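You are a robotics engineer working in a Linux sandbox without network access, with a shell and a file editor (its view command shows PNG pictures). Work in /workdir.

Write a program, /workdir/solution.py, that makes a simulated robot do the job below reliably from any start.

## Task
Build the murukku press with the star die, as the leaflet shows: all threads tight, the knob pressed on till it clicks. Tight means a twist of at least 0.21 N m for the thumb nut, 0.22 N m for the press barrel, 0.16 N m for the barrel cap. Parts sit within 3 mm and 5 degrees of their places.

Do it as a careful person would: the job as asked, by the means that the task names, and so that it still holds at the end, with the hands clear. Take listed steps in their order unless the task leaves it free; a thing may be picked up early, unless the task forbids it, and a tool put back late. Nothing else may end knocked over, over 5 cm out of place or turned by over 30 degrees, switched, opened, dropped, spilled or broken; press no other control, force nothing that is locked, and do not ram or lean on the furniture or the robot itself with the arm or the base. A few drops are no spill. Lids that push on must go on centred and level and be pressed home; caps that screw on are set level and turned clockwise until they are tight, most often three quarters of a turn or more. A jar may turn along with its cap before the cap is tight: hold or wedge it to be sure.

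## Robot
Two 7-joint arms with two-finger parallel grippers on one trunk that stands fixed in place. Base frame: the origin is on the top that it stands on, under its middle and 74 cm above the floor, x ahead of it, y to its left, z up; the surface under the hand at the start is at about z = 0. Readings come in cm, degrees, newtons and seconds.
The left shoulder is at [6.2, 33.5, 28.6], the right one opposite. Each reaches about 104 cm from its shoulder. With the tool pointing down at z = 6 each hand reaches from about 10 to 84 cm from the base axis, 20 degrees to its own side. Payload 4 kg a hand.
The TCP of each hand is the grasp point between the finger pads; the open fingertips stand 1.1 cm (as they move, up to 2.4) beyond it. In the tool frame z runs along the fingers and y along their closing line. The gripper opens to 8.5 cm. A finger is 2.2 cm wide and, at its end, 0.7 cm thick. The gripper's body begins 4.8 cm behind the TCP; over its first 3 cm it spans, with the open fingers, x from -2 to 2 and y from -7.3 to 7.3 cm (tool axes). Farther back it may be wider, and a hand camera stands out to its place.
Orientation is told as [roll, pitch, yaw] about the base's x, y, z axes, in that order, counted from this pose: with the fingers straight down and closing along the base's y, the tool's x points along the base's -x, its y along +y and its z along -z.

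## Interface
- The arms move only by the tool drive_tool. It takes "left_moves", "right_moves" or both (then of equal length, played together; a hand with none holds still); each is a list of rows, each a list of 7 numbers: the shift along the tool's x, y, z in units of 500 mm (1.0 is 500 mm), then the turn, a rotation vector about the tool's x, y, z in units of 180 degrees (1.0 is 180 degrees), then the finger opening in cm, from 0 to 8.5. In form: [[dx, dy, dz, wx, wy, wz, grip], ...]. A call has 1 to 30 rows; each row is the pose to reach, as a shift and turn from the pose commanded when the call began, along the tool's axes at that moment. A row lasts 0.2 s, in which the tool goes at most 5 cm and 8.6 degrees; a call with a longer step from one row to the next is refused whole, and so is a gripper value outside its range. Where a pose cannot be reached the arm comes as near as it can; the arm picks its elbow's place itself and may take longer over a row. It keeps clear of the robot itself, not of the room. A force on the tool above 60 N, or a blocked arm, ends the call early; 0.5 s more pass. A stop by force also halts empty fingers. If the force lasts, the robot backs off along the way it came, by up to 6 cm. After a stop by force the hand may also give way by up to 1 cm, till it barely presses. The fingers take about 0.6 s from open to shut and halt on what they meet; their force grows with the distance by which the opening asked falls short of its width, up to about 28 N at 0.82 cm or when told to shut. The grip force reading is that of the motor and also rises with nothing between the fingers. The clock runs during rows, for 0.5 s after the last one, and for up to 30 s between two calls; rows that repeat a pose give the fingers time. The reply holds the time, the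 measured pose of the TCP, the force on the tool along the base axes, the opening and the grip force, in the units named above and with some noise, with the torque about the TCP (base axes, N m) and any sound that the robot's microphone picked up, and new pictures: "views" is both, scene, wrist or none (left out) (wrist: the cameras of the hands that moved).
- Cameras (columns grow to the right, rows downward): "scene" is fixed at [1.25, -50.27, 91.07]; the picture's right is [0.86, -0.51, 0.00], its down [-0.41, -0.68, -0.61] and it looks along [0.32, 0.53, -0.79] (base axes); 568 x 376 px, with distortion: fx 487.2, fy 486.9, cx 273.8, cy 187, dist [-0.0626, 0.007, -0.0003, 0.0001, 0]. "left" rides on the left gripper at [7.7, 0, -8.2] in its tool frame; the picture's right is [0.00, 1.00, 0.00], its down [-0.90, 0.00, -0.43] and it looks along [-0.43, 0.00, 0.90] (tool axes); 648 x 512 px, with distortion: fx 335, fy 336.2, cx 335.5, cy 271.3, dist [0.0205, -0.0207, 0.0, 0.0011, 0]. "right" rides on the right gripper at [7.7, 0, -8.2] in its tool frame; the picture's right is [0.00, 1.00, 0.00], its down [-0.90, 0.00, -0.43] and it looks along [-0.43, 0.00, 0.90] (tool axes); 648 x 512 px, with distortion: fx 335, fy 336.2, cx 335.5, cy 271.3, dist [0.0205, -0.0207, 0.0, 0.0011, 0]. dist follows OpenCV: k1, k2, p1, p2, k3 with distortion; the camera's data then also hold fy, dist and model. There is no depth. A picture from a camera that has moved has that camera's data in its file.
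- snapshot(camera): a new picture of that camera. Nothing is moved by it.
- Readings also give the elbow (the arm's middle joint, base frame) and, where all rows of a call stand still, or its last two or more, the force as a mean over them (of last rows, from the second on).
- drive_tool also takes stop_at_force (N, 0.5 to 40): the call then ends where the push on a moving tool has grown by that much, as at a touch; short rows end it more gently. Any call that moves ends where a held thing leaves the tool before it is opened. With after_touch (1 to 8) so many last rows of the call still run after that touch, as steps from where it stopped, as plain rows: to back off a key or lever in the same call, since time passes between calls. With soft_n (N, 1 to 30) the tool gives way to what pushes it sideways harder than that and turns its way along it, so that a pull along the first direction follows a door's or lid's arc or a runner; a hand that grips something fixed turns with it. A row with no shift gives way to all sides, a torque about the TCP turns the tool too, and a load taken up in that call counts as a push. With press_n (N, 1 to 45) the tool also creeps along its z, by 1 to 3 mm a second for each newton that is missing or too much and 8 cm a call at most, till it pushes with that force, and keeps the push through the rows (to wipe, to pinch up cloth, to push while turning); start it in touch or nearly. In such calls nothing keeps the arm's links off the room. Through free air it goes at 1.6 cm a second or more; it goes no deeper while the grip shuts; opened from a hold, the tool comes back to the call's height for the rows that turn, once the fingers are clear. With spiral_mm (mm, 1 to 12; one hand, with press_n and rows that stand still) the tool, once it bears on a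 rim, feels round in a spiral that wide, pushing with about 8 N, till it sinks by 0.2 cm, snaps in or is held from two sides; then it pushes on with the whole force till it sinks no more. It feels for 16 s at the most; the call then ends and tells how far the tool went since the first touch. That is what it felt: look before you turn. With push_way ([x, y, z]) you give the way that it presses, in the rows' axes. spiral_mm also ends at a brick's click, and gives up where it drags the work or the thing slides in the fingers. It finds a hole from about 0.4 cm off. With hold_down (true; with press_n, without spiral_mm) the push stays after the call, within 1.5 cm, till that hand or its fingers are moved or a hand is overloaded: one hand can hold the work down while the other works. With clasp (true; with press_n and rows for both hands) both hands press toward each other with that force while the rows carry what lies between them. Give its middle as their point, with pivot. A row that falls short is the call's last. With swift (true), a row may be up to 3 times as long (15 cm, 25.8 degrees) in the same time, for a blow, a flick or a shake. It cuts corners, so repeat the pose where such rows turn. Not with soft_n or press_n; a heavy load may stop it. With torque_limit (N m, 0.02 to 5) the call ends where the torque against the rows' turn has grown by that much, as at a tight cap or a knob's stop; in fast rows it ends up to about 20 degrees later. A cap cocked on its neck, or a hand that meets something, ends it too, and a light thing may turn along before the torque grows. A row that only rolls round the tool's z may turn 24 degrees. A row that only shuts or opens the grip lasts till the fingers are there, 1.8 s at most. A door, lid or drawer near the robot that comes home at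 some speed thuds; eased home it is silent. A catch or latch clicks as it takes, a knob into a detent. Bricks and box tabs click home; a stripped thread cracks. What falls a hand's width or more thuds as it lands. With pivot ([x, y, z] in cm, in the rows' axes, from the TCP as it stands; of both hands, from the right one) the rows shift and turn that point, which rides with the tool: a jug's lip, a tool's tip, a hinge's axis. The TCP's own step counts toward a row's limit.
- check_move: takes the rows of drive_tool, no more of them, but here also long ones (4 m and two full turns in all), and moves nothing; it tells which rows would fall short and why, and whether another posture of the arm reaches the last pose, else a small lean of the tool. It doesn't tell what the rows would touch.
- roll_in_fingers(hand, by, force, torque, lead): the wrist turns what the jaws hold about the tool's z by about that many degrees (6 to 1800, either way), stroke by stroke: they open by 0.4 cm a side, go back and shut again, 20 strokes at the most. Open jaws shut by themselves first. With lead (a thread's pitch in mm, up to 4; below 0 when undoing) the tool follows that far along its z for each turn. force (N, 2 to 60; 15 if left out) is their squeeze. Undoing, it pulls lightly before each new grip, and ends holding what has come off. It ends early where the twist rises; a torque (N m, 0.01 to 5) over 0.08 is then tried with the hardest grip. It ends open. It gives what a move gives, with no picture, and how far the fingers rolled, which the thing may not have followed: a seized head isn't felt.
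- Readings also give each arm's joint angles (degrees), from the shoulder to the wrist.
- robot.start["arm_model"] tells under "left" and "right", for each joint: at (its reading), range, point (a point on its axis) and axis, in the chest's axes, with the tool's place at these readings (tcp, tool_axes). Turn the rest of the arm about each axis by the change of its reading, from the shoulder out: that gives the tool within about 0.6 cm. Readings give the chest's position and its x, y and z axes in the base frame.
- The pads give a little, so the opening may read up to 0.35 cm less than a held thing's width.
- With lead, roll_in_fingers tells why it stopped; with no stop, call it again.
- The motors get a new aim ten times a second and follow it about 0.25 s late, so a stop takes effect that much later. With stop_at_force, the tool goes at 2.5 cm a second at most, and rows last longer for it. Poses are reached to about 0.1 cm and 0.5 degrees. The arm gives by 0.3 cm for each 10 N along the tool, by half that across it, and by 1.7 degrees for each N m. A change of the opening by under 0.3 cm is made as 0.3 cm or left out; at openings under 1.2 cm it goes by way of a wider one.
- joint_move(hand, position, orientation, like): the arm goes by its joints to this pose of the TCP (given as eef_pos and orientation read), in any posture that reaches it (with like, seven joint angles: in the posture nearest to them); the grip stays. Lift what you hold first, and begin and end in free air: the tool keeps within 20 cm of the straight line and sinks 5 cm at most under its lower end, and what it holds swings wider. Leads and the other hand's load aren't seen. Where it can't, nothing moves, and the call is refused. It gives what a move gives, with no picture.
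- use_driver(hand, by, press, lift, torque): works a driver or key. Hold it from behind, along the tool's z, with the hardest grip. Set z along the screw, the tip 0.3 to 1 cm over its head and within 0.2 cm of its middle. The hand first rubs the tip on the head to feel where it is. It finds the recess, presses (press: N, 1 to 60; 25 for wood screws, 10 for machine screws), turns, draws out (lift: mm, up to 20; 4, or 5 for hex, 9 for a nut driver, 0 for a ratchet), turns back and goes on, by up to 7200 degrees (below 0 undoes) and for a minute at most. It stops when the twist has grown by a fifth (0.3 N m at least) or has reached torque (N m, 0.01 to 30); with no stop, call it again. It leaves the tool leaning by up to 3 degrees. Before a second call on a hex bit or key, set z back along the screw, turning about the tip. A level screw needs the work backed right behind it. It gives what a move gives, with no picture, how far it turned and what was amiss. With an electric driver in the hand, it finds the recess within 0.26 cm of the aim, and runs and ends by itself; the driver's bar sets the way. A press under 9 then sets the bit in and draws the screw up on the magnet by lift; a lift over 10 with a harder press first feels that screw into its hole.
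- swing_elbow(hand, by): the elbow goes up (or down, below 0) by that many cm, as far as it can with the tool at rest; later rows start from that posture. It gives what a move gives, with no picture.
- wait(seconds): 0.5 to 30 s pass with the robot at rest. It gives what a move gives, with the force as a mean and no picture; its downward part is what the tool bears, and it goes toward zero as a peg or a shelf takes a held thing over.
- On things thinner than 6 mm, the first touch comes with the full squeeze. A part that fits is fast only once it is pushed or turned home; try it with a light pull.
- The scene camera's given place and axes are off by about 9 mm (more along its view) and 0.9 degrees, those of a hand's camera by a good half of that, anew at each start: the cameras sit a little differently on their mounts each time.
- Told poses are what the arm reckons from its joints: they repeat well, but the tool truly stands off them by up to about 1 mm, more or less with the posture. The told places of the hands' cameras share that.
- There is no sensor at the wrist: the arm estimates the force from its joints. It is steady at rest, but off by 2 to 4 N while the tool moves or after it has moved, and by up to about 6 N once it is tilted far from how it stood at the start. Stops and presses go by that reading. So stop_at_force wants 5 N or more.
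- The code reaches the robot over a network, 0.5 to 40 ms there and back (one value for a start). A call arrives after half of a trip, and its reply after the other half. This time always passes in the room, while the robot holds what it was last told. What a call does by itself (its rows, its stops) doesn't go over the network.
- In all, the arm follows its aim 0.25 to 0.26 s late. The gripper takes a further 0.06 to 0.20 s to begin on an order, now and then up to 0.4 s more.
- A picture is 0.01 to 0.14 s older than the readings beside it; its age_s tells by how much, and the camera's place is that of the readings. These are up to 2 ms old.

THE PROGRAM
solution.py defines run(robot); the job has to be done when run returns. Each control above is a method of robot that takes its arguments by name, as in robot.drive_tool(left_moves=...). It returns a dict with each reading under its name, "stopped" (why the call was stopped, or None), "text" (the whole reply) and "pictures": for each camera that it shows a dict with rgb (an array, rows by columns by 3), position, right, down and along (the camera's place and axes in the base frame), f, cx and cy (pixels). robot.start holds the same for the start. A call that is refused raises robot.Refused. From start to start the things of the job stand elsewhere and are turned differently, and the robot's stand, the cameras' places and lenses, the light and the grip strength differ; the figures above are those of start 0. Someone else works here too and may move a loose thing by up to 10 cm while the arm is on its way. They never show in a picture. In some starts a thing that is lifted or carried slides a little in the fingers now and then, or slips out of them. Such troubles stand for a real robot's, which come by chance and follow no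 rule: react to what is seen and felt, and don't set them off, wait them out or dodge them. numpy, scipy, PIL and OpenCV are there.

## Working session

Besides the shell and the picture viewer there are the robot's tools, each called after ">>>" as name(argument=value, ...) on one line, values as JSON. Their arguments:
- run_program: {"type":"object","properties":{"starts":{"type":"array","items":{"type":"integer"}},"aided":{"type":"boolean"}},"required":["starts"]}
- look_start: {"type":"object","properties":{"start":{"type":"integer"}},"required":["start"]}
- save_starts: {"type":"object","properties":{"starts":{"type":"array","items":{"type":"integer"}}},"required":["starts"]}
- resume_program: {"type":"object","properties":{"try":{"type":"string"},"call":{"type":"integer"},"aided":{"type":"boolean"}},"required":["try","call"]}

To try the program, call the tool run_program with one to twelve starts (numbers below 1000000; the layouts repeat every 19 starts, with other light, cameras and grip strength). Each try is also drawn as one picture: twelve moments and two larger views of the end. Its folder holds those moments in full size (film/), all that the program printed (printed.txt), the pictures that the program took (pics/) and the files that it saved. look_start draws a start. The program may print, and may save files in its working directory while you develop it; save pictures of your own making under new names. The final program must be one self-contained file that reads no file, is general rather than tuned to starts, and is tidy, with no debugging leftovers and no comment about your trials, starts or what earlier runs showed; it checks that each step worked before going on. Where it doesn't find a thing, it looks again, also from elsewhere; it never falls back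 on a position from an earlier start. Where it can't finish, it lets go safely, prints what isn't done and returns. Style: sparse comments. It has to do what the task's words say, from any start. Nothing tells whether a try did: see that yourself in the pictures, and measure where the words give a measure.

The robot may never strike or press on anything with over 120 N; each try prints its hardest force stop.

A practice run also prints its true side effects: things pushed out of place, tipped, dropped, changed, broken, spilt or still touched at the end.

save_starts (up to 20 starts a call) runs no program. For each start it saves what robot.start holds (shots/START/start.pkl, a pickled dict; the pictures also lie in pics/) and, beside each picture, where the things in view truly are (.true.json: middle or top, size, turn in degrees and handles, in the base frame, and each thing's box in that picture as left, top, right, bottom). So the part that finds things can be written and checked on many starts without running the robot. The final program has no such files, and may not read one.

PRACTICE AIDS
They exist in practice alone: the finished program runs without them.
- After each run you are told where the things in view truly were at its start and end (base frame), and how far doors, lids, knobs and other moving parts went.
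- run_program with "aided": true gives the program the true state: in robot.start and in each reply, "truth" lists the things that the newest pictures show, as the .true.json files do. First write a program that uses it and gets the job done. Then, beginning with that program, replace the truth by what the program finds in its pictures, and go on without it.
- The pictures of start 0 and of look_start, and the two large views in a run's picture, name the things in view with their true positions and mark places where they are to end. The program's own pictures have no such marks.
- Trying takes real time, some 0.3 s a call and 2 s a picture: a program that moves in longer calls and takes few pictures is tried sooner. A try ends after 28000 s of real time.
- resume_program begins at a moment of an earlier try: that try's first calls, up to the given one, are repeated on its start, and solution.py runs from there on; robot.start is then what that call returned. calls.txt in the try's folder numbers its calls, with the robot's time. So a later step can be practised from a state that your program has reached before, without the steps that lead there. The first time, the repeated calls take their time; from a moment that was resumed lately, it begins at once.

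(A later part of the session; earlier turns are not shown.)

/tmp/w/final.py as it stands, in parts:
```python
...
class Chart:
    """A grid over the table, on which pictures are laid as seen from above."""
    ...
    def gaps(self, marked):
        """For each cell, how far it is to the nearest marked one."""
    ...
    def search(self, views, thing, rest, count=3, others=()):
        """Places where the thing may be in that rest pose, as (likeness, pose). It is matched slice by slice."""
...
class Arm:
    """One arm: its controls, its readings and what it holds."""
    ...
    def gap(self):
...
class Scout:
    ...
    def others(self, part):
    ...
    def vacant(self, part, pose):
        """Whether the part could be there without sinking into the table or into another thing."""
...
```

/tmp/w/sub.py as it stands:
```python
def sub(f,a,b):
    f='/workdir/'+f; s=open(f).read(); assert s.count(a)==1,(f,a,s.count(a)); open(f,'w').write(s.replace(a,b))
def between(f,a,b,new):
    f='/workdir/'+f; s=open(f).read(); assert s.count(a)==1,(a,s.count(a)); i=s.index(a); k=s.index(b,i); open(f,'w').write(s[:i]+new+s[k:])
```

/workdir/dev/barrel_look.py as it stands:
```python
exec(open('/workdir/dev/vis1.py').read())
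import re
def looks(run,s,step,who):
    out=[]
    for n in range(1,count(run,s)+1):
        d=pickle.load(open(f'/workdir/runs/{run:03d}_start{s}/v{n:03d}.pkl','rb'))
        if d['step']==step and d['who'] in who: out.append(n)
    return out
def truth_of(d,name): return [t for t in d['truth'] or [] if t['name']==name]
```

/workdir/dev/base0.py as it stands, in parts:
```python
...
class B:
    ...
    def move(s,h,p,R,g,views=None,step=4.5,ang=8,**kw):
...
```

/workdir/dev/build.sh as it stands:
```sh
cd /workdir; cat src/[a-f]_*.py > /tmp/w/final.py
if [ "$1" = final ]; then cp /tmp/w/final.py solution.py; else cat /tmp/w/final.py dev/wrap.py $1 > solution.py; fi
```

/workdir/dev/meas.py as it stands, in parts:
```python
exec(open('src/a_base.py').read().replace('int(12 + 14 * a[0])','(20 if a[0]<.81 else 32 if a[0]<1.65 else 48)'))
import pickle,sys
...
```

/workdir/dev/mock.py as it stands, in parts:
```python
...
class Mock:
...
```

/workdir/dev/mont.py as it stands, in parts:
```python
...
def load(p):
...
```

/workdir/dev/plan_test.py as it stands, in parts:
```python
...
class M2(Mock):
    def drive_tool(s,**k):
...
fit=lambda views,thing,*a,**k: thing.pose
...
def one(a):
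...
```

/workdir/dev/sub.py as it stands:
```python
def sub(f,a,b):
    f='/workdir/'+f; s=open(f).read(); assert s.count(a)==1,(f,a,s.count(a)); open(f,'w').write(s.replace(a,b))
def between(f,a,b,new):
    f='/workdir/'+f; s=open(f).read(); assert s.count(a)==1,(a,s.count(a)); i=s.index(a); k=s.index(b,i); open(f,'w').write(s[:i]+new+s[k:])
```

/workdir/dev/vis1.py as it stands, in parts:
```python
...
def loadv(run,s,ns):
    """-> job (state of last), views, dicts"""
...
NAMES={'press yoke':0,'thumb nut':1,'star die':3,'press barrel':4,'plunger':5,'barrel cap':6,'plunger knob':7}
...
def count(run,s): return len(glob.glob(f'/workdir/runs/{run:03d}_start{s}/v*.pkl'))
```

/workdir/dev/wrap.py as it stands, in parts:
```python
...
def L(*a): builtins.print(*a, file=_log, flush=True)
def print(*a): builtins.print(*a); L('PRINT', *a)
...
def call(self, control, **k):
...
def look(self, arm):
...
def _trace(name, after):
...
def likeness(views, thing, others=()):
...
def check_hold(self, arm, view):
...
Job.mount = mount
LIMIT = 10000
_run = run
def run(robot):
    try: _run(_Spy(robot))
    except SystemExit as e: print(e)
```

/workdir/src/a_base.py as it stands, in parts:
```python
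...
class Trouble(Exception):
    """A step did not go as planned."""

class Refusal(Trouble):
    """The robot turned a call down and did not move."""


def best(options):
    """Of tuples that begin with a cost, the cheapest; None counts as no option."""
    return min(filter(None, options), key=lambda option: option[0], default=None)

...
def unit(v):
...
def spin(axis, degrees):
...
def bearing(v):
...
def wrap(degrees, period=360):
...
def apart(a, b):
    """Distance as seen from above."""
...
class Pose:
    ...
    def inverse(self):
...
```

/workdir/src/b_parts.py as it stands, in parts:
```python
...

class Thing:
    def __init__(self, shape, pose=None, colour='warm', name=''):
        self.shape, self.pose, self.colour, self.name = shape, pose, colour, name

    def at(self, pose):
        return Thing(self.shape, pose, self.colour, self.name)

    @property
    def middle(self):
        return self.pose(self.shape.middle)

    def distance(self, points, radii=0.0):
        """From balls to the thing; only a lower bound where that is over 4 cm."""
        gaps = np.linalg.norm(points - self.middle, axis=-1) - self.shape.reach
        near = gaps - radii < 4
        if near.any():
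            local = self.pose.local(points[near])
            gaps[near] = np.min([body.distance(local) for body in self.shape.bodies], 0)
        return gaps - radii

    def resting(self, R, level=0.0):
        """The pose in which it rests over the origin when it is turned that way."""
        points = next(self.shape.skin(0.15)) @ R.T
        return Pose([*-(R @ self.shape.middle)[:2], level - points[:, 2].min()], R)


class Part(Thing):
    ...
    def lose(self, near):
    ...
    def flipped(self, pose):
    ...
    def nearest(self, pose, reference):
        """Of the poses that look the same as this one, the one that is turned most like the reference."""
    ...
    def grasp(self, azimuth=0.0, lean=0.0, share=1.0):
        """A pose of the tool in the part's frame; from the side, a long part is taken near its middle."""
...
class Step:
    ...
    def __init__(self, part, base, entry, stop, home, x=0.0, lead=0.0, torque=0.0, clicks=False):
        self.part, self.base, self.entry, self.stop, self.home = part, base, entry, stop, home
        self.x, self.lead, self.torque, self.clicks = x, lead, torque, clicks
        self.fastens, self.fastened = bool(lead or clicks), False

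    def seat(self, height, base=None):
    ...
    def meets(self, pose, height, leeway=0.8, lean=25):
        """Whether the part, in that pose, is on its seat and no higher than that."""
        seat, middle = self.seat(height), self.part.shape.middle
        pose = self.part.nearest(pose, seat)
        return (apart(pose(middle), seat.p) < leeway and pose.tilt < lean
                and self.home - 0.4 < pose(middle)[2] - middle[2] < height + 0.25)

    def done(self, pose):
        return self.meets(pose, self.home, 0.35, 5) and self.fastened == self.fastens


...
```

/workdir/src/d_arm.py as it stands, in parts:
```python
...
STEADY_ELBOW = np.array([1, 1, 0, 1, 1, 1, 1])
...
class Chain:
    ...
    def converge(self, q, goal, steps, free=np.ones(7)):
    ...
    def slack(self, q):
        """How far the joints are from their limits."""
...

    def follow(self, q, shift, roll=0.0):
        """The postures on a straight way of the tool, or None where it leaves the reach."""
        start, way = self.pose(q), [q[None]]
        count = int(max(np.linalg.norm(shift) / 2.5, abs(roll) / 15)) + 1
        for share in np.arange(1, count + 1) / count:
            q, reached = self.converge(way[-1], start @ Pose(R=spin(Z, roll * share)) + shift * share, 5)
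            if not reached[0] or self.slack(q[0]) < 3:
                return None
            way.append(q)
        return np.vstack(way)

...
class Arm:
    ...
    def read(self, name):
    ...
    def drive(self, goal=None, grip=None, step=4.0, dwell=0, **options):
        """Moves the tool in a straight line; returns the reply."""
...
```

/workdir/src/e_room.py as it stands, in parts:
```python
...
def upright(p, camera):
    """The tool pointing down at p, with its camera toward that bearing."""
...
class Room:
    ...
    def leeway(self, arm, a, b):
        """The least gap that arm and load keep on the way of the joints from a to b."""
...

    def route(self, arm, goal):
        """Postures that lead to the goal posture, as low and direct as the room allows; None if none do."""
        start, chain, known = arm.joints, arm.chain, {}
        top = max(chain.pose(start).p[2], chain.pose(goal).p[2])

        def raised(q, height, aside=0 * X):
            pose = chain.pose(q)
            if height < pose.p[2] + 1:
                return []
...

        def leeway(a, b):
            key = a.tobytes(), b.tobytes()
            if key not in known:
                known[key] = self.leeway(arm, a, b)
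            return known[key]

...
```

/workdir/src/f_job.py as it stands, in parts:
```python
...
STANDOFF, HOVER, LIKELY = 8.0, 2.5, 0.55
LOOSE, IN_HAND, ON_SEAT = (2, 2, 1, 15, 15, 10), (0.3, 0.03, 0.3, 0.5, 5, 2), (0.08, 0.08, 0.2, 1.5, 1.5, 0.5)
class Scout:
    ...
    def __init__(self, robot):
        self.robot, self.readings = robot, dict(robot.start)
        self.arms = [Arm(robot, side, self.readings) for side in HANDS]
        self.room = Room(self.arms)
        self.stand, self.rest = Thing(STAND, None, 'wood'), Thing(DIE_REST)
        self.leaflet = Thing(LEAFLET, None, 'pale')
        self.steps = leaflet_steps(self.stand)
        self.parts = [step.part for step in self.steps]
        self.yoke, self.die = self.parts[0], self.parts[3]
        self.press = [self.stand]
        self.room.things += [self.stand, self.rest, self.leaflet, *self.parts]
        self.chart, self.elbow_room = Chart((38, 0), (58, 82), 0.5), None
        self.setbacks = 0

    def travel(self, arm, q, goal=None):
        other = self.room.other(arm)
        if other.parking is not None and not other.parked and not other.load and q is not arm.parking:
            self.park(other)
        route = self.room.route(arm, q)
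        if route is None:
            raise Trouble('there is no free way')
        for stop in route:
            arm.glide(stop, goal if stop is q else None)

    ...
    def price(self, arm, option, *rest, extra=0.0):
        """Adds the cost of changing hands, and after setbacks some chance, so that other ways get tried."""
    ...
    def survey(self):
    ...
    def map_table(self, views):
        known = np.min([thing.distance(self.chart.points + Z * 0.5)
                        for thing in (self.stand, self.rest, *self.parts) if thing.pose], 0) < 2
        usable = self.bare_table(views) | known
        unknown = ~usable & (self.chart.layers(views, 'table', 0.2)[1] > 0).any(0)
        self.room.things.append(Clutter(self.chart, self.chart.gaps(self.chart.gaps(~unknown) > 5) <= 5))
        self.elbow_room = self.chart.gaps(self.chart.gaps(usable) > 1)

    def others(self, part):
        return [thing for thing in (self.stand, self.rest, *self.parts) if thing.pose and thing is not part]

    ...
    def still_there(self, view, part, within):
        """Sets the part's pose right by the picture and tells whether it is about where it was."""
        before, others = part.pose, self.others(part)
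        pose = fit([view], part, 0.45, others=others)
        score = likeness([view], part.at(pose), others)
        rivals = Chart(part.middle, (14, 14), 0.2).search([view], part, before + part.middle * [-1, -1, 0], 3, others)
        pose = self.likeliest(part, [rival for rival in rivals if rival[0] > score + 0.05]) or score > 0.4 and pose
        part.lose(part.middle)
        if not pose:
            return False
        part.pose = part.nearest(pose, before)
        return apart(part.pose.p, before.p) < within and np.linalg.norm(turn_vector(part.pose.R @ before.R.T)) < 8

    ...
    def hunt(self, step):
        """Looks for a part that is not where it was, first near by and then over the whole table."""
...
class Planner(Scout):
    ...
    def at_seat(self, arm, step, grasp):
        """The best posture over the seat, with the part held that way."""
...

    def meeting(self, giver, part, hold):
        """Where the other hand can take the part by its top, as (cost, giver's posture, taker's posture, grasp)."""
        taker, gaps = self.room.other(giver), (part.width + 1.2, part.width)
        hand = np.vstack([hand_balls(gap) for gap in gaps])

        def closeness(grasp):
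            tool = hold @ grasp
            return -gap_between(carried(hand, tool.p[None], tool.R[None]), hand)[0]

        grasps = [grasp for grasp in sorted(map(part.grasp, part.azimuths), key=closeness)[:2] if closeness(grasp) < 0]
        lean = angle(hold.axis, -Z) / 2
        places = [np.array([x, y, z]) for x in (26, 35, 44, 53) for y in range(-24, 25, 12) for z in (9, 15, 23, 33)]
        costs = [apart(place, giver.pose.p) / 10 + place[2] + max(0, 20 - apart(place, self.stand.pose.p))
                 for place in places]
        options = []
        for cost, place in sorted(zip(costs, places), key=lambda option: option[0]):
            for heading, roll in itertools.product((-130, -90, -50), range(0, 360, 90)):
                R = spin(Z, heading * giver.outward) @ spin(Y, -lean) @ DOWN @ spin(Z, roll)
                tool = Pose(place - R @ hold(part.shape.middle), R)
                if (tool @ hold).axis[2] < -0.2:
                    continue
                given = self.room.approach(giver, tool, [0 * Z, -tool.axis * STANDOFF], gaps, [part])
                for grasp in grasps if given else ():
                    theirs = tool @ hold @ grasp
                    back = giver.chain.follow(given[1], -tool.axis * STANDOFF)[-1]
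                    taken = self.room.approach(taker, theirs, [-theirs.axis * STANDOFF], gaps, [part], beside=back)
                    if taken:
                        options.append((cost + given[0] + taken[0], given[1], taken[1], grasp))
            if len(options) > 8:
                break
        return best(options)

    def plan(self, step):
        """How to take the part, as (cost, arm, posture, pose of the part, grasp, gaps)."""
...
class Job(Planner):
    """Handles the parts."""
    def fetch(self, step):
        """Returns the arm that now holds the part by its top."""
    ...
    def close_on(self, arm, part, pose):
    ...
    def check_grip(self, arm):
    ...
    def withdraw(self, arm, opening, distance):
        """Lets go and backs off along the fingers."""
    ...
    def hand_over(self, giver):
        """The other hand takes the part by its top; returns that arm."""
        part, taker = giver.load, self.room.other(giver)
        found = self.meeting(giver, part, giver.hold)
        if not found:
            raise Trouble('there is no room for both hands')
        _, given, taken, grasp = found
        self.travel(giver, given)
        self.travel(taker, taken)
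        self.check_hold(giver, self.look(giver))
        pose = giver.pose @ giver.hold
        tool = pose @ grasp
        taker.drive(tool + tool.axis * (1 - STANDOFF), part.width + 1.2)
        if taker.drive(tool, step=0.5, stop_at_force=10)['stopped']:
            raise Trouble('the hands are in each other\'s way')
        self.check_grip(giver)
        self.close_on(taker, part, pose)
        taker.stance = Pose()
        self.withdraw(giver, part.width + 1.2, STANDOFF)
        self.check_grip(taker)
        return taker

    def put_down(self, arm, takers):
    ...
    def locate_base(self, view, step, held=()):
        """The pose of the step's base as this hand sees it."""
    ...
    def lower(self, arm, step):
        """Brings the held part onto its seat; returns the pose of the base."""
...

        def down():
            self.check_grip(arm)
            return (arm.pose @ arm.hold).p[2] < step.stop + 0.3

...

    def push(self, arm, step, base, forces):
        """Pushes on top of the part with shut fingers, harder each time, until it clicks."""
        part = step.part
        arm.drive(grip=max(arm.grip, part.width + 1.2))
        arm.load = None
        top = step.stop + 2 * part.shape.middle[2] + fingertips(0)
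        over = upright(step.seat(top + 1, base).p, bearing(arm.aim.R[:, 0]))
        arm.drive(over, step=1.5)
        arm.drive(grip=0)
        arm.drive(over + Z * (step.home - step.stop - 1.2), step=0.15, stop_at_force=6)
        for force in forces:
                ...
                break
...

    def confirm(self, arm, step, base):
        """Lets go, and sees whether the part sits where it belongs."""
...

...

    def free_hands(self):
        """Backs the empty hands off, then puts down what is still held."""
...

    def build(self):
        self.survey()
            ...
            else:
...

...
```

View /workdir/my/a.jpg

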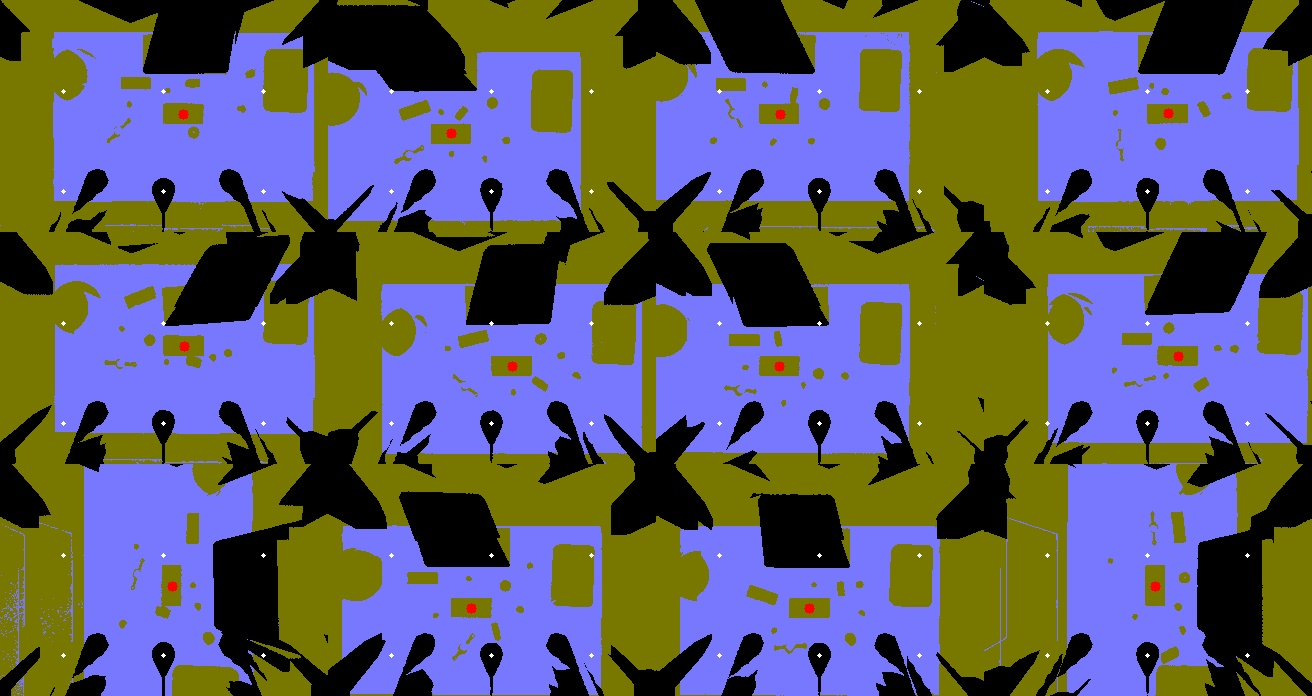

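```bash
cd /workdir; cp -r src /tmp/w/src_run15 2>/dev/null || (mkdir -p /tmp/w; cp -r src /tmp/w/src_run15); cat > /tmp/w/e1.py <<'E'
exec(open('/workdir/dev/sub.py').read())
sub('src/a_base.py','''class Refusal(Trouble):
    """The robot turned a call down and did not move."""
''','''class Refusal(Trouble):
    """The robot turned a call down and did not move."""


class NoThread(Trouble):
    """A part that screws on sank past the place where its thread should have begun."""
''')
sub('src/b_parts.py','''        self.fastens, self.fastened = bool(lead or clicks), False
''','''        self.fastens, self.fastened, self.wrong_end = bool(lead or clicks), False, False
''')
sub('src/b_parts.py','self.home - 0.4 < pose(middle)[2]','self.home - 1.2 < pose(middle)[2]')
sub('src/b_parts.py','''and self.fastened == self.fastens''','''and self.fastened == self.fastens and not self.wrong_end''')

between('src/e_room.py','''    def route(self, arm, goal):''','''        def leeway(a, b):''','''    def low_ways(self, arm, goal):
        """Ways on which the load stays low, so that it cannot fall far, and is high only next to the higher end."""
        chain = arm.chain

        def underside(q):
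            return (chain.pose(q) @ arm.hold)(arm.load.shape.cloud)[:, 2].min()

        low, high = sorted((arm.joints, goal), key=underside)
        way, drop = (chain.pose(low).p - chain.pose(high).p) * [1, 1, 0], underside(high) - underside(low)
        for lift, distance, degrees in itertools.product((0, 3), (10, 14, 19), (0, -40, 40, -80, 80)):
            aside = spin(Z, degrees) @ unit(way) * distance
            if drop > lift + 2.5 and apart(way, aside) < np.linalg.norm(way):
                vias = (chain.shifted(low, Z * lift) if lift else []) + chain.shifted(high, aside + Z * (lift - drop))
                for vias in (vias, vias + chain.shifted(high, aside)):
                    yield vias if high is goal else vias[::-1]

    def route(self, arm, goal):
        """Postures that lead to the goal posture, as low and direct as the room allows; None if none do."""
        start, chain, known = arm.joints, arm.chain, {}
        top = max(chain.pose(start).p[2], chain.pose(goal).p[2])

        def raised(q, height, aside=0 * X):
            rise = height - chain.pose(q).p[2]
            return chain.shifted(q, Z * rise + aside) if rise > 1 else []

        def candidates(tries):
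            if arm.load:
                yield from self.low_ways(arm, goal)
            yield []
            for extra in (0, 5, 11, 19, 30):
                up, down = raised(start, top + extra), raised(goal, top + extra)
                yield from (up, down, up + down)
            for _ in range(tries):
                levels, aside = top + self.chance.choice([0, 5, 11, 19], 3), self.chance.normal(0, [4, 4, 0], (3, 3))
                middle = (start + goal) / 2 + self.chance.normal(0, [20, 8, 20, 8, 15, 8, 30])
                between = raised(middle, levels[1] + 5, aside[1] * 2) if self.chance.random() < 0.5 else []
                yield raised(start, levels[0], aside[0]) + between + raised(goal, levels[2], aside[2])

''')
sub('src/d_arm.py','''    def follow(self, q, shift, roll=0.0):''','''    def shifted(self, q, shift):
        """A list with the posture in which the tool is shifted by that much, or an empty one."""
        q, reached = self.converge(q[None], self.pose(q) + shift, 12, STEADY_ELBOW)
        return [q[0]] if reached[0] and self.slack(q[0]) > 3 else []

    def follow(self, q, shift, roll=0.0):''')

f='src/f_job.py'
sub(f,'''self.chart, self.elbow_room = Chart((38, 0), (58, 82), 0.5), None''','''self.chart, self.elbow_room, self.inland = Chart((38, 0), (58, 82), 0.5), None, None''')
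sub(f,'''        self.elbow_room = self.chart.gaps(self.chart.gaps(usable) > 1)
''','''        self.elbow_room = self.chart.gaps(self.chart.gaps(usable) > 1)
        outline = cv2.convexHull(np.argwhere(self.elbow_room > 3)[:, ::-1].astype(np.int32))
        self.inland = self.chart.gaps(cv2.fillConvexPoly(np.ones(usable.shape, np.uint8), outline, 0) > 0)
''')
sub(f,'''        rivals = Chart(part.middle, (14, 14), 0.2).search([view], part, before + part.middle * [-1, -1, 0], 3, others)
''','''        level = before + part.middle * [-1, -1, 0]
        rivals = Chart(part.middle, (14, 14), 0.2).search([view], part, level, 3, others)
        if not part.two_way:
            rivals += Chart(part.middle, (9, 9), 0.2).search([view], part, part.flipped(level), 1, others)
''')
sub(f,'''        places = [np.array([x, y, z]) for x in (26, 35, 44, 53) for y in range(-24, 25, 12) for z in (9, 15, 23, 33)]
        costs = [apart(place, giver.pose.p) / 10 + place[2] + max(0, 20 - apart(place, self.stand.pose.p))
                 for place in places]
        options = []
        for cost, place in sorted(zip(costs, places), key=lambda option: option[0]):
''','''        places = np.array(list(itertools.product(range(18, 55, 9), range(-30, 31, 10), (8, 12, 17, 24, 33))))
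        costs = (apart(places, giver.pose.p) / 10 + 2 * places[:, 2]
                 + np.maximum(0, 20 - apart(places, self.stand.pose.p))
                 + np.maximum(0, 28 - self.chart.read(self.inland, places)))
        options = []
        for cost, place in sorted(zip(costs, places), key=lambda option: option[0]):
''')
between(f,'''        def down():''','''    def push(self''','''        def height():
            self.check_grip(arm)
            return (arm.pose @ arm.hold).p[2]

        for _ in range(3):
            view = self.look(arm)
            if self.check_hold(arm, view) < 0.45:
                raise Trouble('it does not sit right in the fingers')
            base = self.locate_base(view, step, [part.at(view.tool @ arm.hold)])
            tool = part.nearest(step.seat(0, base), arm.aim @ arm.hold) @ arm.hold.inverse()
            arm.drive(tool + Z * (step.entry + 0.7), step=1)
            arm.drive(tool + Z * (step.home if step.lead else step.stop - 0.35), step=0.12, stop_at_force=7)
            if height() > step.stop + 0.3:
                arm.drive(dwell=3, press_n=10, spiral_mm=3)
            sunk = step.lead and height() < 0.4 * step.stop + 0.6 * step.home
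            if height() < step.stop + 0.3 and not sunk:
                return base
            self.draw_up(arm, step)
            if sunk:
                raise NoThread('it meets no thread')
        raise Trouble('it does not go on')

    def draw_up(self, arm, step):
        """Lifts the held part straight off its seat."""
        rise = step.entry + HOVER - (arm.aim @ arm.hold).p[2]
        stopped = arm.drive(arm.aim + Z * rise, step=0.5, stop_at_force=20)['stopped']
        self.check_grip(arm)
        if stopped:
            arm.load = None
            raise Trouble('it does not come off')

    def reach_seat(self, step):
        """Brings an open hand over a part that is on its seat; returns the arm and the pose of the base."""
        found = best(self.price(arm, self.at_seat(arm, step, step.part.grasp())) for arm in self.arms)
        if not found:
            raise Trouble('the seat is out of reach')
        _, arm, q = found
        self.travel(arm, q)
        base = self.locate_base(self.look(arm), step, [step.part])
        step.part.lose(base.p)
        return arm, base

    def straddle(self, arm, step, base):
        """Centres the open fingers on a part that is on its seat."""
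        arm.drive(grip=max(arm.grip, step.part.width + 0.9))
        arm.load = None
        tool = upright(step.seat(step.home + 0.3 + step.part.grasp().p[2], base).p, bearing(arm.aim.R[:, 0]))
        if arm.drive(tool, step=0.5, stop_at_force=14)['stopped']:
            raise Trouble('the fingers cannot get round it')

    def roll(self, arm, step, base, **how):
        """Turns the part on its seat; returns why that ended and how far the fingers rolled."""
        self.straddle(arm, step, base)
        reply = arm.call('roll_in_fingers', hand=arm.side, **how)
        arm.aim, arm.grip, why = arm.pose, arm.gap, reply['stopped'] or ''
        if 'hold nothing' in why:
            raise Trouble('it fell off')
        return why, abs(reply.get('fingers rolled', 0))

    def unscrew(self, arm, step, base):
        step.fastened = False
        for _ in range(5):
            self.roll(arm, step, base, by=-720, force=30, torque=3 * step.torque, lead=-step.lead)
            if arm.gap < step.part.width + 0.3:
                return
        raise Trouble('it does not come off')

    def tighten(self, arm, step, base):
        """Screws the part down until the twist is reached twice running; tells whether it went the whole way."""
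        if step.fastened:
            self.unscrew(arm, step, base)
        thread, turned, stops = (step.stop - step.home) * 3600 / step.lead, 0, 0
        for _ in range(int(thread / 720) + 6):
            why, degrees = self.roll(arm, step, base, by=720, torque=step.torque, lead=step.lead)
            turned, stops = turned + degrees, stops + 1 if 'torque asked' in why or 'too hard' in why else 0
            if stops > 1:
                step.fastened = True
                return turned > 0.7 * thread
        raise Trouble('it does not come tight')

    def take_off(self, step):
        """Takes a part off its seat again; returns the arm that holds it."""
        part = step.part
        arm, base = self.reach_seat(step)
        if step.lead:
            self.unscrew(arm, step, base)
        else:
            self.straddle(arm, step, base)
        self.close_on(arm, part, step.seat(step.stop, base))
        arm.stance = Pose()
        self.draw_up(arm, step)
        return arm

''')
between(f,'''    def confirm(self, arm, step, base):''','''    def free_hands(self):''','''    def confirm(self, arm, step, base, felt):
        """Lets go and, unless it was felt to go home, sees whether the part sits where it belongs."""
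        part = step.part
        top = max(thing.pose(thing.shape.cloud)[:, 2].max() for thing in (*self.press, part.at(step.seat(step.stop))))
        self.withdraw(arm, max(arm.grip, part.width + 1.2), top + 5.5 - arm.aim.p[2])
        view = self.look(arm)
        seen = part.at(fit([view], part.at(step.seat(step.home, base)), 0.25, ON_SEAT, self.press))
        pose = step.base.pose @ base.inverse() @ seen.pose
        if not (felt or likeness([view], seen, self.press) > 0.45 and step.done(pose)):
            raise Trouble('it is not home')
        part.pose = pose

    def mount(self, step):
        part = step.part
        if not part.pose:
            self.hunt(step)
        if step.done(part.pose):
            return
        seated = (step.fastens or part is self.die) and step.meets(part.pose, step.stop)
        if not seated:
            step.fastened = step.wrong_end = False
            arm = self.fetch(step)
            base = self.lower(arm, step)
        elif step.wrong_end:
            arm = self.turn_over(step)
            base = self.lower(arm, step)
        else:
            arm, base = self.reach_seat(step)
        part.lose(arm.pose.p)
        felt = step.lead and self.tighten(arm, step, base)
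        if step.clicks or seated and not step.lead:
            self.push(arm, step, base, (14, 24, 34, 45) if step.clicks else (8,))
        self.confirm(arm, step, base, felt)

    def turn_over(self, step):
        """Takes the part off its seat; returns the arm that then holds it by its other end."""
        arm = self.take_off(step)
        arm.hold, arm.stance = step.part.flipped(arm.hold), step.part.flipped(arm.stance)
        arm = self.hand_over(arm)
        step.wrong_end = False
        return arm

    def set_aside(self, step):
        if not step.part.pose:
            self.hunt(step)
        if step.meets(step.part.pose, step.entry):
            self.put_down(self.take_off(step), self.arms)

''')
between(f,'''    def build(self):''','''def run(robot):''','''    def attempt(self, action, step):
        """Carries out the action, and after a setback looks where the part is and tries again."""
        for self.setbacks in range(6):
            try:
                return action(step)
            except Trouble as trouble:
                print(f'{step.part.name}: {trouble}')
                self.free_hands()
                if isinstance(trouble, NoThread) and step.base.two_way:
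                    raise
        raise Trouble(f'the {step.part.name} could not be handled')

    def go_back_to(self, part):
        """The barrel's ends look alike, but the cap may take on only one of them: clears the way to turn it over."""
        while True:
            step = self.steps[self.parts.index(self.press.pop())]
            if step.part is part:
                step.wrong_end = True
                return
            self.attempt(self.set_aside, step)

    def build(self):
        self.survey()
        reversals = 0
        while len(self.press) <= len(self.steps):
            step = self.steps[len(self.press) - 1]
            part = step.part
            for arm in self.arms:
                arm.clicked = False
            try:
                self.attempt(self.mount, step)
            except NoThread:
                reversals += 1
                if reversals > 4:
                    raise
                self.go_back_to(step.base)
                continue
            level = Pose([*part.pose.p[:2], step.home], spin(Z, bearing(part.pose.R[:, 0])))
            part.pose = level if part is self.yoke else step.seat(step.home)
            self.press.append(part)


''')
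sub('src/b_parts.py',"""class Thing:
    def __init__""","""class Thing:
    two_way = False

    def __init__""")
sub('dev/wrap.py',"LIMIT = 10000","""_sa = Job.set_aside
def set_aside(self, step):
    self.step = step; L('===== aside', step.part.name); _sa(self, step)
Job.set_aside = set_aside
_trace('tighten', lambda s, r, *a: (r,))
LIMIT = 10000""")
E
python3 /tmp/w/e1.py; cat dev/plan_test.py; cat dev/mock.py | head -70
```

```text
import sys,glob,json,time; sys.path.insert(0,'/workdir/dev'); from mock import Mock
exec(''.join(open(f).read() for f in sorted(glob.glob('/workdir/src/[a-f]_*.py'))))
from multiprocessing import Pool
G=globals(); np.set_printoptions(precision=1,suppress=True,linewidth=200)
ST={1:(29,20),2:(39,20),8:(29,-10),9:(29,20),10:(34,-15),15:(35,-4),16:(24,10),17:(24,5),18:(35,-4),7:(39,-10)}
NAMES={'press yoke':'yoke','thumb nut':'thumb nut','star die':'star die','press barrel':'barrel','plunger':'plunger','barrel cap':'cap','plunger knob':'knob'}
def truth(n):
    d={}
    for f in glob.glob(f'/workdir/shots/{n}/pics/*.true.json'):
        for t in json.load(open(f))['things']: d[t['name'],round(t['centre'][0]),round(t['centre'][1])]=t
    return list(d.values())
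class M2(Mock):
    def drive_tool(s,**k):
        o=Mock.drive_tool(s,**k); h='left' if k.get('left_moves') else 'right'
        if s.gap[h]==0: s.gap[h]=s.width; o=s.reply()
        if k.get('press_n'): o['heard']='snap'
        return o
    def roll_in_fingers(s,hand,**k): s.t+=20; return s.reply('torque asked',**{'fingers rolled':10})
class V: tool=None
class J(Job):
    def look(s,arm): v=V(); v.arm=arm; v.tool=arm.pose; s.robot.t+=.5; return v
    def screen(s,v): pass
    def find_stand(s,v): s.stand.pose=Pose([*ST.get(s.n,(39,-10)),0],spin(Z,0 if s.n in(15,18) else 90)); return True
    def find_leaflet(s,v):
        t=[t for t in truth(s.n) if 'leaf' in t['name']][0]; R=spin(Z,t['yaw']+90); foot=Pose(np.array(t['centre'])*[1,1,0]-R[:,0]*9.6,R)
        s.leaflet.pose=foot@Pose(Z*.2,spin(Y,-61)); back=foot@Pose(X*LEAFLET_DEPTH,spin(Y,-100)); s.back=b=spin(Z,-90 if s.n in(15,18) else 0)
        s.room.things+=[Thing(LEAFLET,back+back.R[:,0]*-3.4),Thing(WALL,Pose(s.stand.pose.p+b[:,0]*41,b))]; return True
    def find_parts(s,v):
        rng=np.random.default_rng(s.seed)
        for t in truth(s.n):
            P=Pose(np.array(t['centre'])*[1,1,0]+rng.normal(0,[.15,.15,0]),spin(Z,t['yaw']))
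            if t['name'] in NAMES:
                p=[p for p in s.parts if p.name==NAMES[t['name']] and not p.pose][0]
                p.pose=(P if p.name in('yoke','barrel') else Pose(P.p))@p.rests[0]
            if t['name']=='die rest': s.rest.pose=P
        if s.rest.pose.local(s.die.pose.p)[0]>0: s.rest.pose=s.rest.pose@Pose(R=spin(Z,180))
        s.rng=rng
    def mount(s,step):
        p=step.part
        if s.seed>=100 and not s.setbacks:  # fallen anywhere between its place and the stand
            for _ in range(99):
                at=(p.middle+(s.stand.pose.p-p.middle)*s.rng.random()+s.rng.normal(0,5,3))*[1,1,0]
                pose=Pose(at,spin(Z,s.rng.uniform(0,360)))@p.rests[s.rng.integers(p is s.die,len(p.rests))]
                if s.room.clearance(np.c_[pose(p.shape.cloud),p.shape.cloud[:,0]*0][None],[p])[0]>0 and all(apart(at,a.column.pose.p)>9 for a in s.arms): p.pose=pose; break
        s.at=p.middle,p.pose.tilt
        Job.mount(s,step)
    def map_table(s,v):
        L=Pose(s.stand.pose.p,s.back).local(s.chart.points); x,y=L[...,0],L[...,1]
        bad=(x<-40)|(x>41)|(abs(y)>65)|(np.hypot(x-16,y-50)<12)|((abs(x-16)<15)&(abs(y+50)<10))
        s.room.things.append(Clutter(s.chart,bad)); s.elbow_room=s.chart.gaps(bad)
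    def still_there(s,*a): return True
    def check_hold(s,*a): return 1
    def why(s,arm,a,b):
        q=np.linspace(a,b,30); balls=arm.balls(q); o={}
        for k,t in enumerate(s.room.things):
            if t.pose:
                d=t.distance(balls[...,:3],balls[...,3]).min(-1)
                if d.min()<2.5: o[t.name or k]=d[[0,d.argmin(),-1]].round(1).tolist(),int(d.argmin())
        print('   why',arm.side,a,b,arm.chain.pose(a).p,arm.chain.pose(b).p,o,s.room.arm_clearance(arm,q)[::3],'other',s.room.other(arm).pose.p)
    def travel(s,arm,q,goal=None):
        try: Job.travel(s,arm,q,goal)
        except Trouble: s.why(arm,arm.joints,q); raise SystemError
    def put_down(s,arm,t):
        p=arm.load; Job.put_down(s,arm,t); s.notes.append(f'->{p.middle[:2].round()}')
        if len(s.notes)>30: raise SystemError
    def hand_over(s,arm):
        t0=time.time(); a=Job.hand_over(s,arm); s.notes.append(f'H{(a.pose@a.hold).p.round()}{time.time()-t0:.0f}s'); return a
    def free_hands(s): raise SystemError(s.at)
    def pick(s,arm,part,grasp,op):
        s.robot.width=part.width; tool=part.pose@grasp
        if part.pose.tilt>45 or angle(tool.axis,-Z)>5: s.notes.append(f"{part.name[-4:]}{part.pose.tilt:.0f}:{arm.side[0]}{angle(tool.axis,-Z):.0f}/c{s.room.hand_clearance(tool,[op],[part]):.1f}"+(f"/j3={arm.joints[2]:.0f}" if abs(arm.joints[2])>15 else ''))
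        return Job.pick(s,arm,part,grasp,op)
fit=lambda views,thing,*a,**k: thing.pose
likeness=lambda *a: 1
def one(a):
    n=a%100; t0=time.time(); r=M2(G,n); j=J(r); j.n=n; j.seed=a; j.notes=[]
    try: j.build()
    except (Trouble,SystemError) as e: print(a,'FAILED',e)
    print(a,round(r.t),r.n,f'{time.time()-t0:.0f}s',*j.notes,flush=True)
if __name__=='__main__':
    with Pool(2) as P: P.map(one,list(eval(sys.argv[1])),1)
import pickle, numpy as np
from scipy.spatial.transform import Rotation
class Mock:
    class Refused(Exception): pass
    def __init__(s,G,n):
        s.G=G; s.start=pickle.load(open(f'/workdir/shots/{n}/start.pkl','rb')); s.t=0; s.n=0
        s.C={h:G['Chain'](s.start['arm_model'][h],np.array(s.start['chest position'])) for h in('left','right')}
        s.q={h:np.array(s.start[h+'_joint angles'],float) for h in s.C}; s.gap={h:8.5 for h in s.C}; s.log=[]
        s.cmd={h:s.C[h].pose(s.q[h]) for h in s.C}
        s.start.update(s.reply())
    def reply(s,stopped=None,**k):
        o=dict(t=round(s.t,1),stopped=stopped,text='',**k); s.n+=1
        for h in s.C:
            P=s.C[h].pose(s.q[h]); o[h+'_eef_pos']=P.p; o[h+'_orientation']=Rotation.from_matrix(P.R@s.G['DOWN']).as_euler('xyz',degrees=True)
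            o[h+'_joint angles']=s.q[h].copy(); o[h+'_finger_gap']=s.gap[h]; o[h+'_force']=[0,0,0]; o[h+'_finger_force']=0
        return o
    def joint_move(s,hand,position,orientation,like):
        P=s.G['Pose'](position,Rotation.from_euler('xyz',orientation,degrees=True).as_matrix()@s.G['DOWN'])
        q,ok=s.C[hand].converge(np.array([like]),P,30); assert ok[0]
        s.t+=.7+np.abs(q[0]-s.q[hand]).max()/20; s.q[hand]=q[0]; s.cmd[hand]=P; return s.reply()
    def drive_tool(s,left_moves=None,right_moves=None,**k):
        h='left' if left_moves else 'right'; rows=np.array(left_moves or right_moves); assert len(rows)<=30
        d=np.diff(np.vstack([np.zeros(7),rows]),axis=0); assert np.linalg.norm(d[:,:3],axis=1).max()<=.1 and np.linalg.norm(d[:,3:6],axis=1).max()*180<=8.6
        c=s.cmd[h]
        for r in rows:
            P=c@s.G['Pose'](r[:3]*50,s.G['turn'](r[3:6]*180)); q,ok=s.C[h].converge(s.q[h][None],P,10)
            if not ok[0] or s.C[h].slack(q[0])<0: print('MOCK: fell short',h,P.p,q)
            s.q[h]=q[0]; s.cmd[h]=P; s.t+=.2; s.gap[h]=r[6]
        s.t+=.5; return s.reply()
    def wait(s,seconds): s.t+=seconds; return s.reply()
    def snapshot(s,camera): return dict(pictures={camera:s.start['pictures'][camera]})
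```

```bash
cd /workdir; cat > /tmp/w/e2.py <<'E'
exec(open('/workdir/dev/sub.py').read())
f='dev/plan_test.py'
sub(f,'''        o=Mock.drive_tool(s,**k); h=''','''        key='left_moves' if k.get('left_moves') else 'right_moves'; cut=k.get('stop_at_force')==7 and s.cut
        if cut: k[key]=(np.array(k[key])*([1-cut/(50*np.linalg.norm(k[key][-1][:3]))]*3+[1]*4)).tolist()
        o=Mock.drive_tool(s,**k); o['stopped']='force' if cut else None; h=''')
sub(f,"class M2(Mock):\n","class M2(Mock):\n    cut=0\n")
sub(f,"s.t+=20; return s.reply('torque asked',**{'fingers rolled':10})","s.t+=20; s.gap[hand]=s.width if k['by']<0 else 7; return s.reply('torque asked',**{'fingers rolled':900})")
sub(f,"        s.at=p.middle,p.pose.tilt\n","        s.at=p.middle,p.pose.tilt; s.robot.width=p.width\n")
sub(f,"s.elbow_room=s.chart.gaps(bad)","s.elbow_room=s.chart.gaps(bad); s.inland=s.chart.gaps((x<-37)|(x>38)|(abs(y)>62))")
sub(f,"    def free_hands(s): raise SystemError(s.at)\n","""    wrong=True
    def lower(s,arm,step):
        s.robot.cut=step.lead and step.stop-step.home
        if step.part.name=='cap' and s.wrong: s.robot.cut=0; s.wrong=False; s.expected=True
        try: return Job.lower(s,arm,step)
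        finally: s.robot.cut=0
    def set_aside(s,step): s.robot.width=step.part.width; Job.set_aside(s,step)
    expected=False
    def free_hands(s):
        if not s.expected: raise SystemError(s.at)
        s.expected=False; Job.free_hands(s)
""")
sub(f,"""        try: Job.travel(s,arm,q,goal)
""","""        try: Job.travel(s,arm,q,goal)
""")
sub(f,"def one(a):","""_sw=Arm.swing; HIGH={}
def swing(arm,q,goal=None):
    if arm.load:
        qs=np.linspace(arm.joints,q,8); z=np.array([(arm.chain.pose(x)@arm.hold)(arm.load.shape.cloud)[:,2].min() for x in qs]); dt=np.abs(q-arm.joints).max()/20+.7
        HIGH.setdefault(arm.load.name,[]).append((dt,dt*(z>7.5).mean()))
    _sw(arm,q,goal)
Arm.swing=swing
def one(a):
    HIGH.clear()""")
sub(f,"*j.notes,flush=True)","*j.notes,'|',*(f'{k[-3:]} {np.sum(v,0)[1]:.0f}/{np.sum(v,0)[0]:.0f}' for k,v in HIGH.items()),flush=True)")
E
python3 /tmp/w/e2.py; export OMP_NUM_THREADS=1 OPENBLAS_NUM_THREADS=1; time python3 dev/plan_test.py "range(19)" 2>&1 | grep -v "meets no" | cut -c1-330
```

```text
0 744 327 36s rrel90:l0/c2.0 H[ 45. -27.   5.]1s ->[25. -1.] ->[ 52. -10.] H[ 27. -34.  12.]5s | oke 3/6 nut 4/9 die 2/4 rel 31/40 ger 8/17 cap 11/21 nob 4/6
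1 807 366 39s yoke0:r20/c4.4 ->[58. -7.] rrel90:l0/c1.8 H[36.  3.  5.]2s ->[16. 14.] ->[43. 20.] H[36. -4. 17.]7s | oke 11/15 nut 4/9 die 2/4 rel 40/49 ger 8/16 cap 10/24 nob 4/7
2 774 334 36s rrel90:l0/c2.6 H[45.  3.  5.]1s ->[52. 20.] ->[25. 11.] H[45. -4. 17.]7s | oke 3/10 nut 5/13 die 2/4 rel 40/50 ger 9/18 cap 9/19 nob 3/6
3 710 315 33s rrel90:r0/c2.5 H[ 45. -33.   5.]1s ->[ 25. -10.] ->[ 52. -10.] H[27. -6.  8.]4s | oke 2/8 nut 5/11 die 3/5 rel 16/37 ger 8/13 cap 11/16 nob 4/7
5 742 322 38s rrel90:r0/c3.7 H[ 45. -33.   5.]1s ->[25. -1.] ->[ 40. -28.] H[ 27. -34.  12.]6s | oke 2/7 nut 4/10 die 2/5 rel 28/37 ger 10/18 cap 10/23 nob 3/8
4 754 329 43s rrel90:r0/c4.6 H[ 43. -32.   5.]1s ->[ 52. -10.] ->[25. -1.] H[ 36. -26.  17.]9s | oke 3/12 nut 5/13 die 2/6 rel 34/39 ger 9/18 cap 11/17 nob 3/7
6 731 320 38s rrel90:l0/c3.5 H[ 34. -28.   5.]1s ->[25. -1.] ->[ 52. -13.] H[27. -4.  8.]6s | oke 3/9 nut 4/10 die 2/4 rel 21/34 ger 8/14 cap 11/23 nob 3/7
7 746 328 39s rrel90:l15/c1.4 H[ 45. -27.   5.]1s ->[25. -1.] ->[40.  8.] H[ 27. -34.  12.]4s | oke 3/6 nut 5/10 die 10/10 rel 32/38 ger 8/17 cap 11/18 nob 4/6
   why left [-60.3   0.9   0.   73.8  -0.  105.3   0.2] [ 39.4  61.8   3.4 117.3  52.1 -91.8  -2.5] [21.5 59.9 48. ] [ 36.  -20.6  17. ] {5: ([37.4, -3.9, 8.2], 22), 'plunger': ([52.5, -0.1, 3.4], 28), 14: ([45.5, -2.5, 4.2], 22), 15: ([40.5, -3.9, 26.6], 17)} [ 9.7  6.8  9.2  5.7 -0.3 -2.3 -3.9 -2.3 -2.3  0.7] other [ 36.  -31.
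8 FAILED 
8 565 243 37s rrel90:l0/c4.0 H[ 27. -27.   5.]2s ->[28. 11.] ->[ 43. -10.] | oke 2/6 nut 4/13 die 2/4 rel 22/28 ger 5/10 cap 7/13
9 826 373 50s yoke0:l40/c3.2 ->[19. 65.]  nut0:l20/c1.5 ->[31. 53.] rrel90:l0/c2.6 H[36.  3.  5.]3s ->[37.  2.] ->[40. 20.] H[18. 26. 12.]5s | oke 4/9 nut 5/18 die 2/4 rel 38/48 ger 8/17 cap 10/20 nob 4/5
   why right [ -9.2  30.5  -0.  117.    0.   32.4  44.2] [-27.2  44.1   0.  108.5 -45.8  61.4 152.2] [ 43.8 -39.    7.4] [ 45. -31.   9.] {'knob': ([4.0, 0.8, 2.8], 19)} [4.  3.7 3.5 3.4 3.3 1.9 1.  0.9 1.2 2.4] other [21.5 59.9 48. ]
11 FAILED 
11 308 115 18s rrel90:r0/c2.4 | oke 2/5 nut 5/10 die 3/6
10 747 327 44s rrel90:l0/c4.1 H[ 45. -27.   5.]1s ->[ 46. -16.] ->[ 46. -28.] H[ 27. -34.  12.]7s | oke 3/5 nut 4/12 die 2/4 rel 32/38 ger 9/15 cap 10/19 nob 4/6
13 759 337 37s rrel90:r0/c2.7 H[ 43. -32.   5.]1s ->[25. -1.] ->[ 52. -10.] H[ 27. -34.  12.]6s | oke 2/4 nut 4/12 die 2/6 rel 36/41 ger 8/15 cap 11/21 nob 4/7
12 743 330 47s rrel90:l0/c4.0 H[ 45. -27.   5.]1s ->[ 52. -10.] ->[ 25. -16.] H[ 36. -26.  17.]10s | oke 3/7 nut 6/13 die 2/3 rel 33/39 ger 7/14 cap 10/18 nob 4/7
14 731 323 44s rrel90:l0/c3.3 H[45. 13.  5.]1s ->[ 52. -10.] ->[ 25. -10.] H[ 36. -34.  17.]12s | oke 2/7 nut 5/10 die 2/5 rel 23/37 ger 8/14 cap 9/17 nob 3/6
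15 750 346 54s rrel90:r15/c0.9 H[52. -2.  5.]1s cap0:l20/c4.4 ->[ 34. -16.] ->[34. 11.] ->[ 34. -16.] H[54. 24. 17.]15s | oke 2/5 nut 5/11 die 2/5 rel 21/29 ger 8/14 cap 12/25 nob 3/6
16 755 335 43s rrel90:l15/c1.1 H[36. -7.  5.]2s ->[37. 11.] ->[37. -1.] H[27. 26. 17.]7s | oke 2/5 nut 5/8 die 2/6 rel 19/36 ger 8/15 cap 9/17 nob 4/8
17 755 340 48s  nut0:r20/c4.1 ->[37. 14.] rrel90:r0/c2.5 H[27. 27.  5.]1s ->[37.  5.] ->[ 28. -13.] H[36. 24. 17.]10s | oke 2/4 nut 5/12 die 2/5 rel 31/39 ger 8/16 cap 10/19 nob 3/7
18 734 323 39s rrel90:l0/c1.1 H[52. -8.  5.]1s ->[34. 11.] ->[ 34. -16.] H[45. 16. 17.]10s | oke 2/6 nut 4/11 die 2/5 rel 29/35 ger 8/16 cap 9/16 nob 3/5
real	6m31.040s
user	12m34.290s
sys	0m1.374s
```

```bash
cd /workdir
cat > /tmp/w/e3.py <<'E'
exec(open('/workdir/dev/sub.py').read())
f='src/f_job.py'
sub('src/a_base.py','''class NoThread(Trouble):''','''class NoWay(Trouble):
    """Things stand in the way of an arm, which did not move."""


class NoThread(Trouble):''')
sub(f,"raise Trouble('there is no free way')","raise NoWay('there is no free way')")
sub(f,'''    def meeting(self, giver, part, hold):
        """Where the other hand can take the part by its top, as (cost, giver's posture, taker's posture, grasp)."""''','''    def meetings(self, giver, part, hold):
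        """Ways for the other hand to take the part by its top, as (cost, giver's posture, taker's posture, grasp)."""''')
sub(f,'''            if len(options) > 8:
                break
        return best(options)
''','''            if len(options) > 8:
                yield from sorted(options, key=lambda option: option[0])[:2]
                options = []
        yield from sorted(options, key=lambda option: option[0])
''')
sub(f,'''        found = self.meeting(giver, part, giver.hold)
        if not found:
            raise Trouble('there is no room for both hands')
        _, given, taken, grasp = found
        self.travel(giver, given)
        self.travel(taker, taken)
''','''        for _, given, taken, grasp in itertools.islice(self.meetings(giver, part, giver.hold), 8):
            with contextlib.suppress(NoWay):
                self.travel(giver, given)
                self.travel(taker, taken)
                break
        else:
            raise Trouble('there is no room for both hands')
''')
f='dev/plan_test.py'
sub(f,"except Trouble: s.why(arm,arm.joints,q); raise SystemError","except NoWay: s.notes.append('NOWAY'); raise")
E
python3 /tmp/w/e3.py; grep -n "meeting(" dev/*.py src/*.py; export OMP_NUM_THREADS=1 OPENBLAS_NUM_THREADS=1; time python3 dev/plan_test.py "[8,11]" 2>&1 | grep -v "meets no" | cut -c1-330
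```

```text
8 816 365 41s rrel90:l0/c4.0 H[ 27. -27.   5.]2s ->[28. 11.] ->[ 43. -10.] NOWAY H[ 27. -34.  17.]11s knob0:l20/c7.6 ->[ 40. -34.] | oke 2/6 nut 4/13 die 2/4 rel 35/41 ger 8/15 cap 11/20 nob 3/8
11 757 336 44s rrel90:r0/c2.4 NOWAY NOWAY H[45.  7.  5.]13s ->[ 25. -10.] ->[ 52. -13.] H[27. -6.  8.]4s | oke 2/5 nut 5/10 die 3/6 rel 26/41 ger 8/15 cap 9/18 nob 4/7
real	0m45.188s
user	1m24.780s
sys	0m0.385s
```

```bash
cd /workdir; cat > dev/ev_flip.py <<'E'
exec(open('/workdir/dev/barrel_look.py').read())
from multiprocessing import Pool
def one(s):
    out=[]
    for n in range(13,count(15,s)+1):
        d=pickle.load(open(f'/workdir/runs/015_start{s}/v{n:03d}.pkl','rb'))
        if d['who'] not in('fetch','pick') or d['step'] in(3,4): continue
        j,vs,ds=loadv(15,s,n); p=j.parts[d['step']]; v=vs[0]; b=p.pose; o=j.others(p)
        ts=[t for t in d['truth'] if NAMES.get(t['name'])=={2:1}.get(d['step'],d['step'])]; t=min(ts,key=lambda t:apart(t['centre'],p.middle))
        sc=likeness([v],p.at(fit([v],p,0.45,others=o)),o); level=b+p.middle*[-1,-1,0]
        fl=[x for x in Chart(p.middle,(9,9),0.2).search([v],p,p.flipped(level),1,o) if j.vacant(p,x[1])]; fs=fl[0][0] if fl else 0
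        wrong=abs(t['tilt']-b.tilt)>90
        if wrong or fs>sc-0.12: out.append(f"{s}/{n} {d['who']} {p.name} {'WRONG' if wrong else 'right'} believed {sc:.2f} flipped {fs:.2f}")
    return out
with Pool(2) as P:
    for o in P.map(one,(38,39,40,41,45,46,47,48,53,54,55,56),1):
        for l in o: print(l)
E
export OMP_NUM_THREADS=1 OPENBLAS_NUM_THREADS=1; time python3 dev/ev_flip.py
```

```text
40/22 fetch thumb nut WRONG believed 0.73 flipped 0.70
40/23 pick thumb nut WRONG believed 0.38 flipped 0.75
40/27 fetch thumb nut WRONG believed 0.72 flipped 0.87
40/28 pick thumb nut WRONG believed 0.43 flipped 0.65
40/32 fetch thumb nut WRONG believed 0.72 flipped 0.71
40/33 pick thumb nut WRONG believed 0.36 flipped 0.73
40/37 fetch thumb nut WRONG believed 0.71 flipped 0.82
40/38 pick thumb nut WRONG believed 0.44 flipped 0.69
54/34 fetch plunger WRONG believed 0.00 flipped 0.10
54/43 fetch cap right believed 0.00 flipped 0.34
55/14 pick yoke right believed 0.00 flipped 0.30
55/15 fetch yoke right believed 0.55 flipped 0.56
56/18 pick thumb nut right believed 0.00 flipped 0.00
56/31 fetch thumb nut WRONG believed 0.64 flipped 0.88
56/32 pick thumb nut WRONG believed 0.43 flipped 0.72
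real	0m22.731s
user	0m43.363s
sys	0m0.555s
```

```bash
cd /workdir; cat > /tmp/w/e4.py <<'E'
exec(open('/workdir/dev/sub.py').read())
sub('src/f_job.py','''            rivals += Chart(part.middle, (9, 9), 0.2).search([view], part, part.flipped(level), 1, others)
''','''            upended = Chart(part.middle, (9, 9), 0.2).search([view], part, part.flipped(level), 1, others)
            rivals += [rival for rival in upended if rival[0] > score + 0.12]
''')
E
python3 /tmp/w/e4.py; mkdir -p /tmp/w; bash dev/build.sh; python3 -c "import ast;ast.parse(open('/workdir/solution.py').read())"
```

```text
(no output)
```

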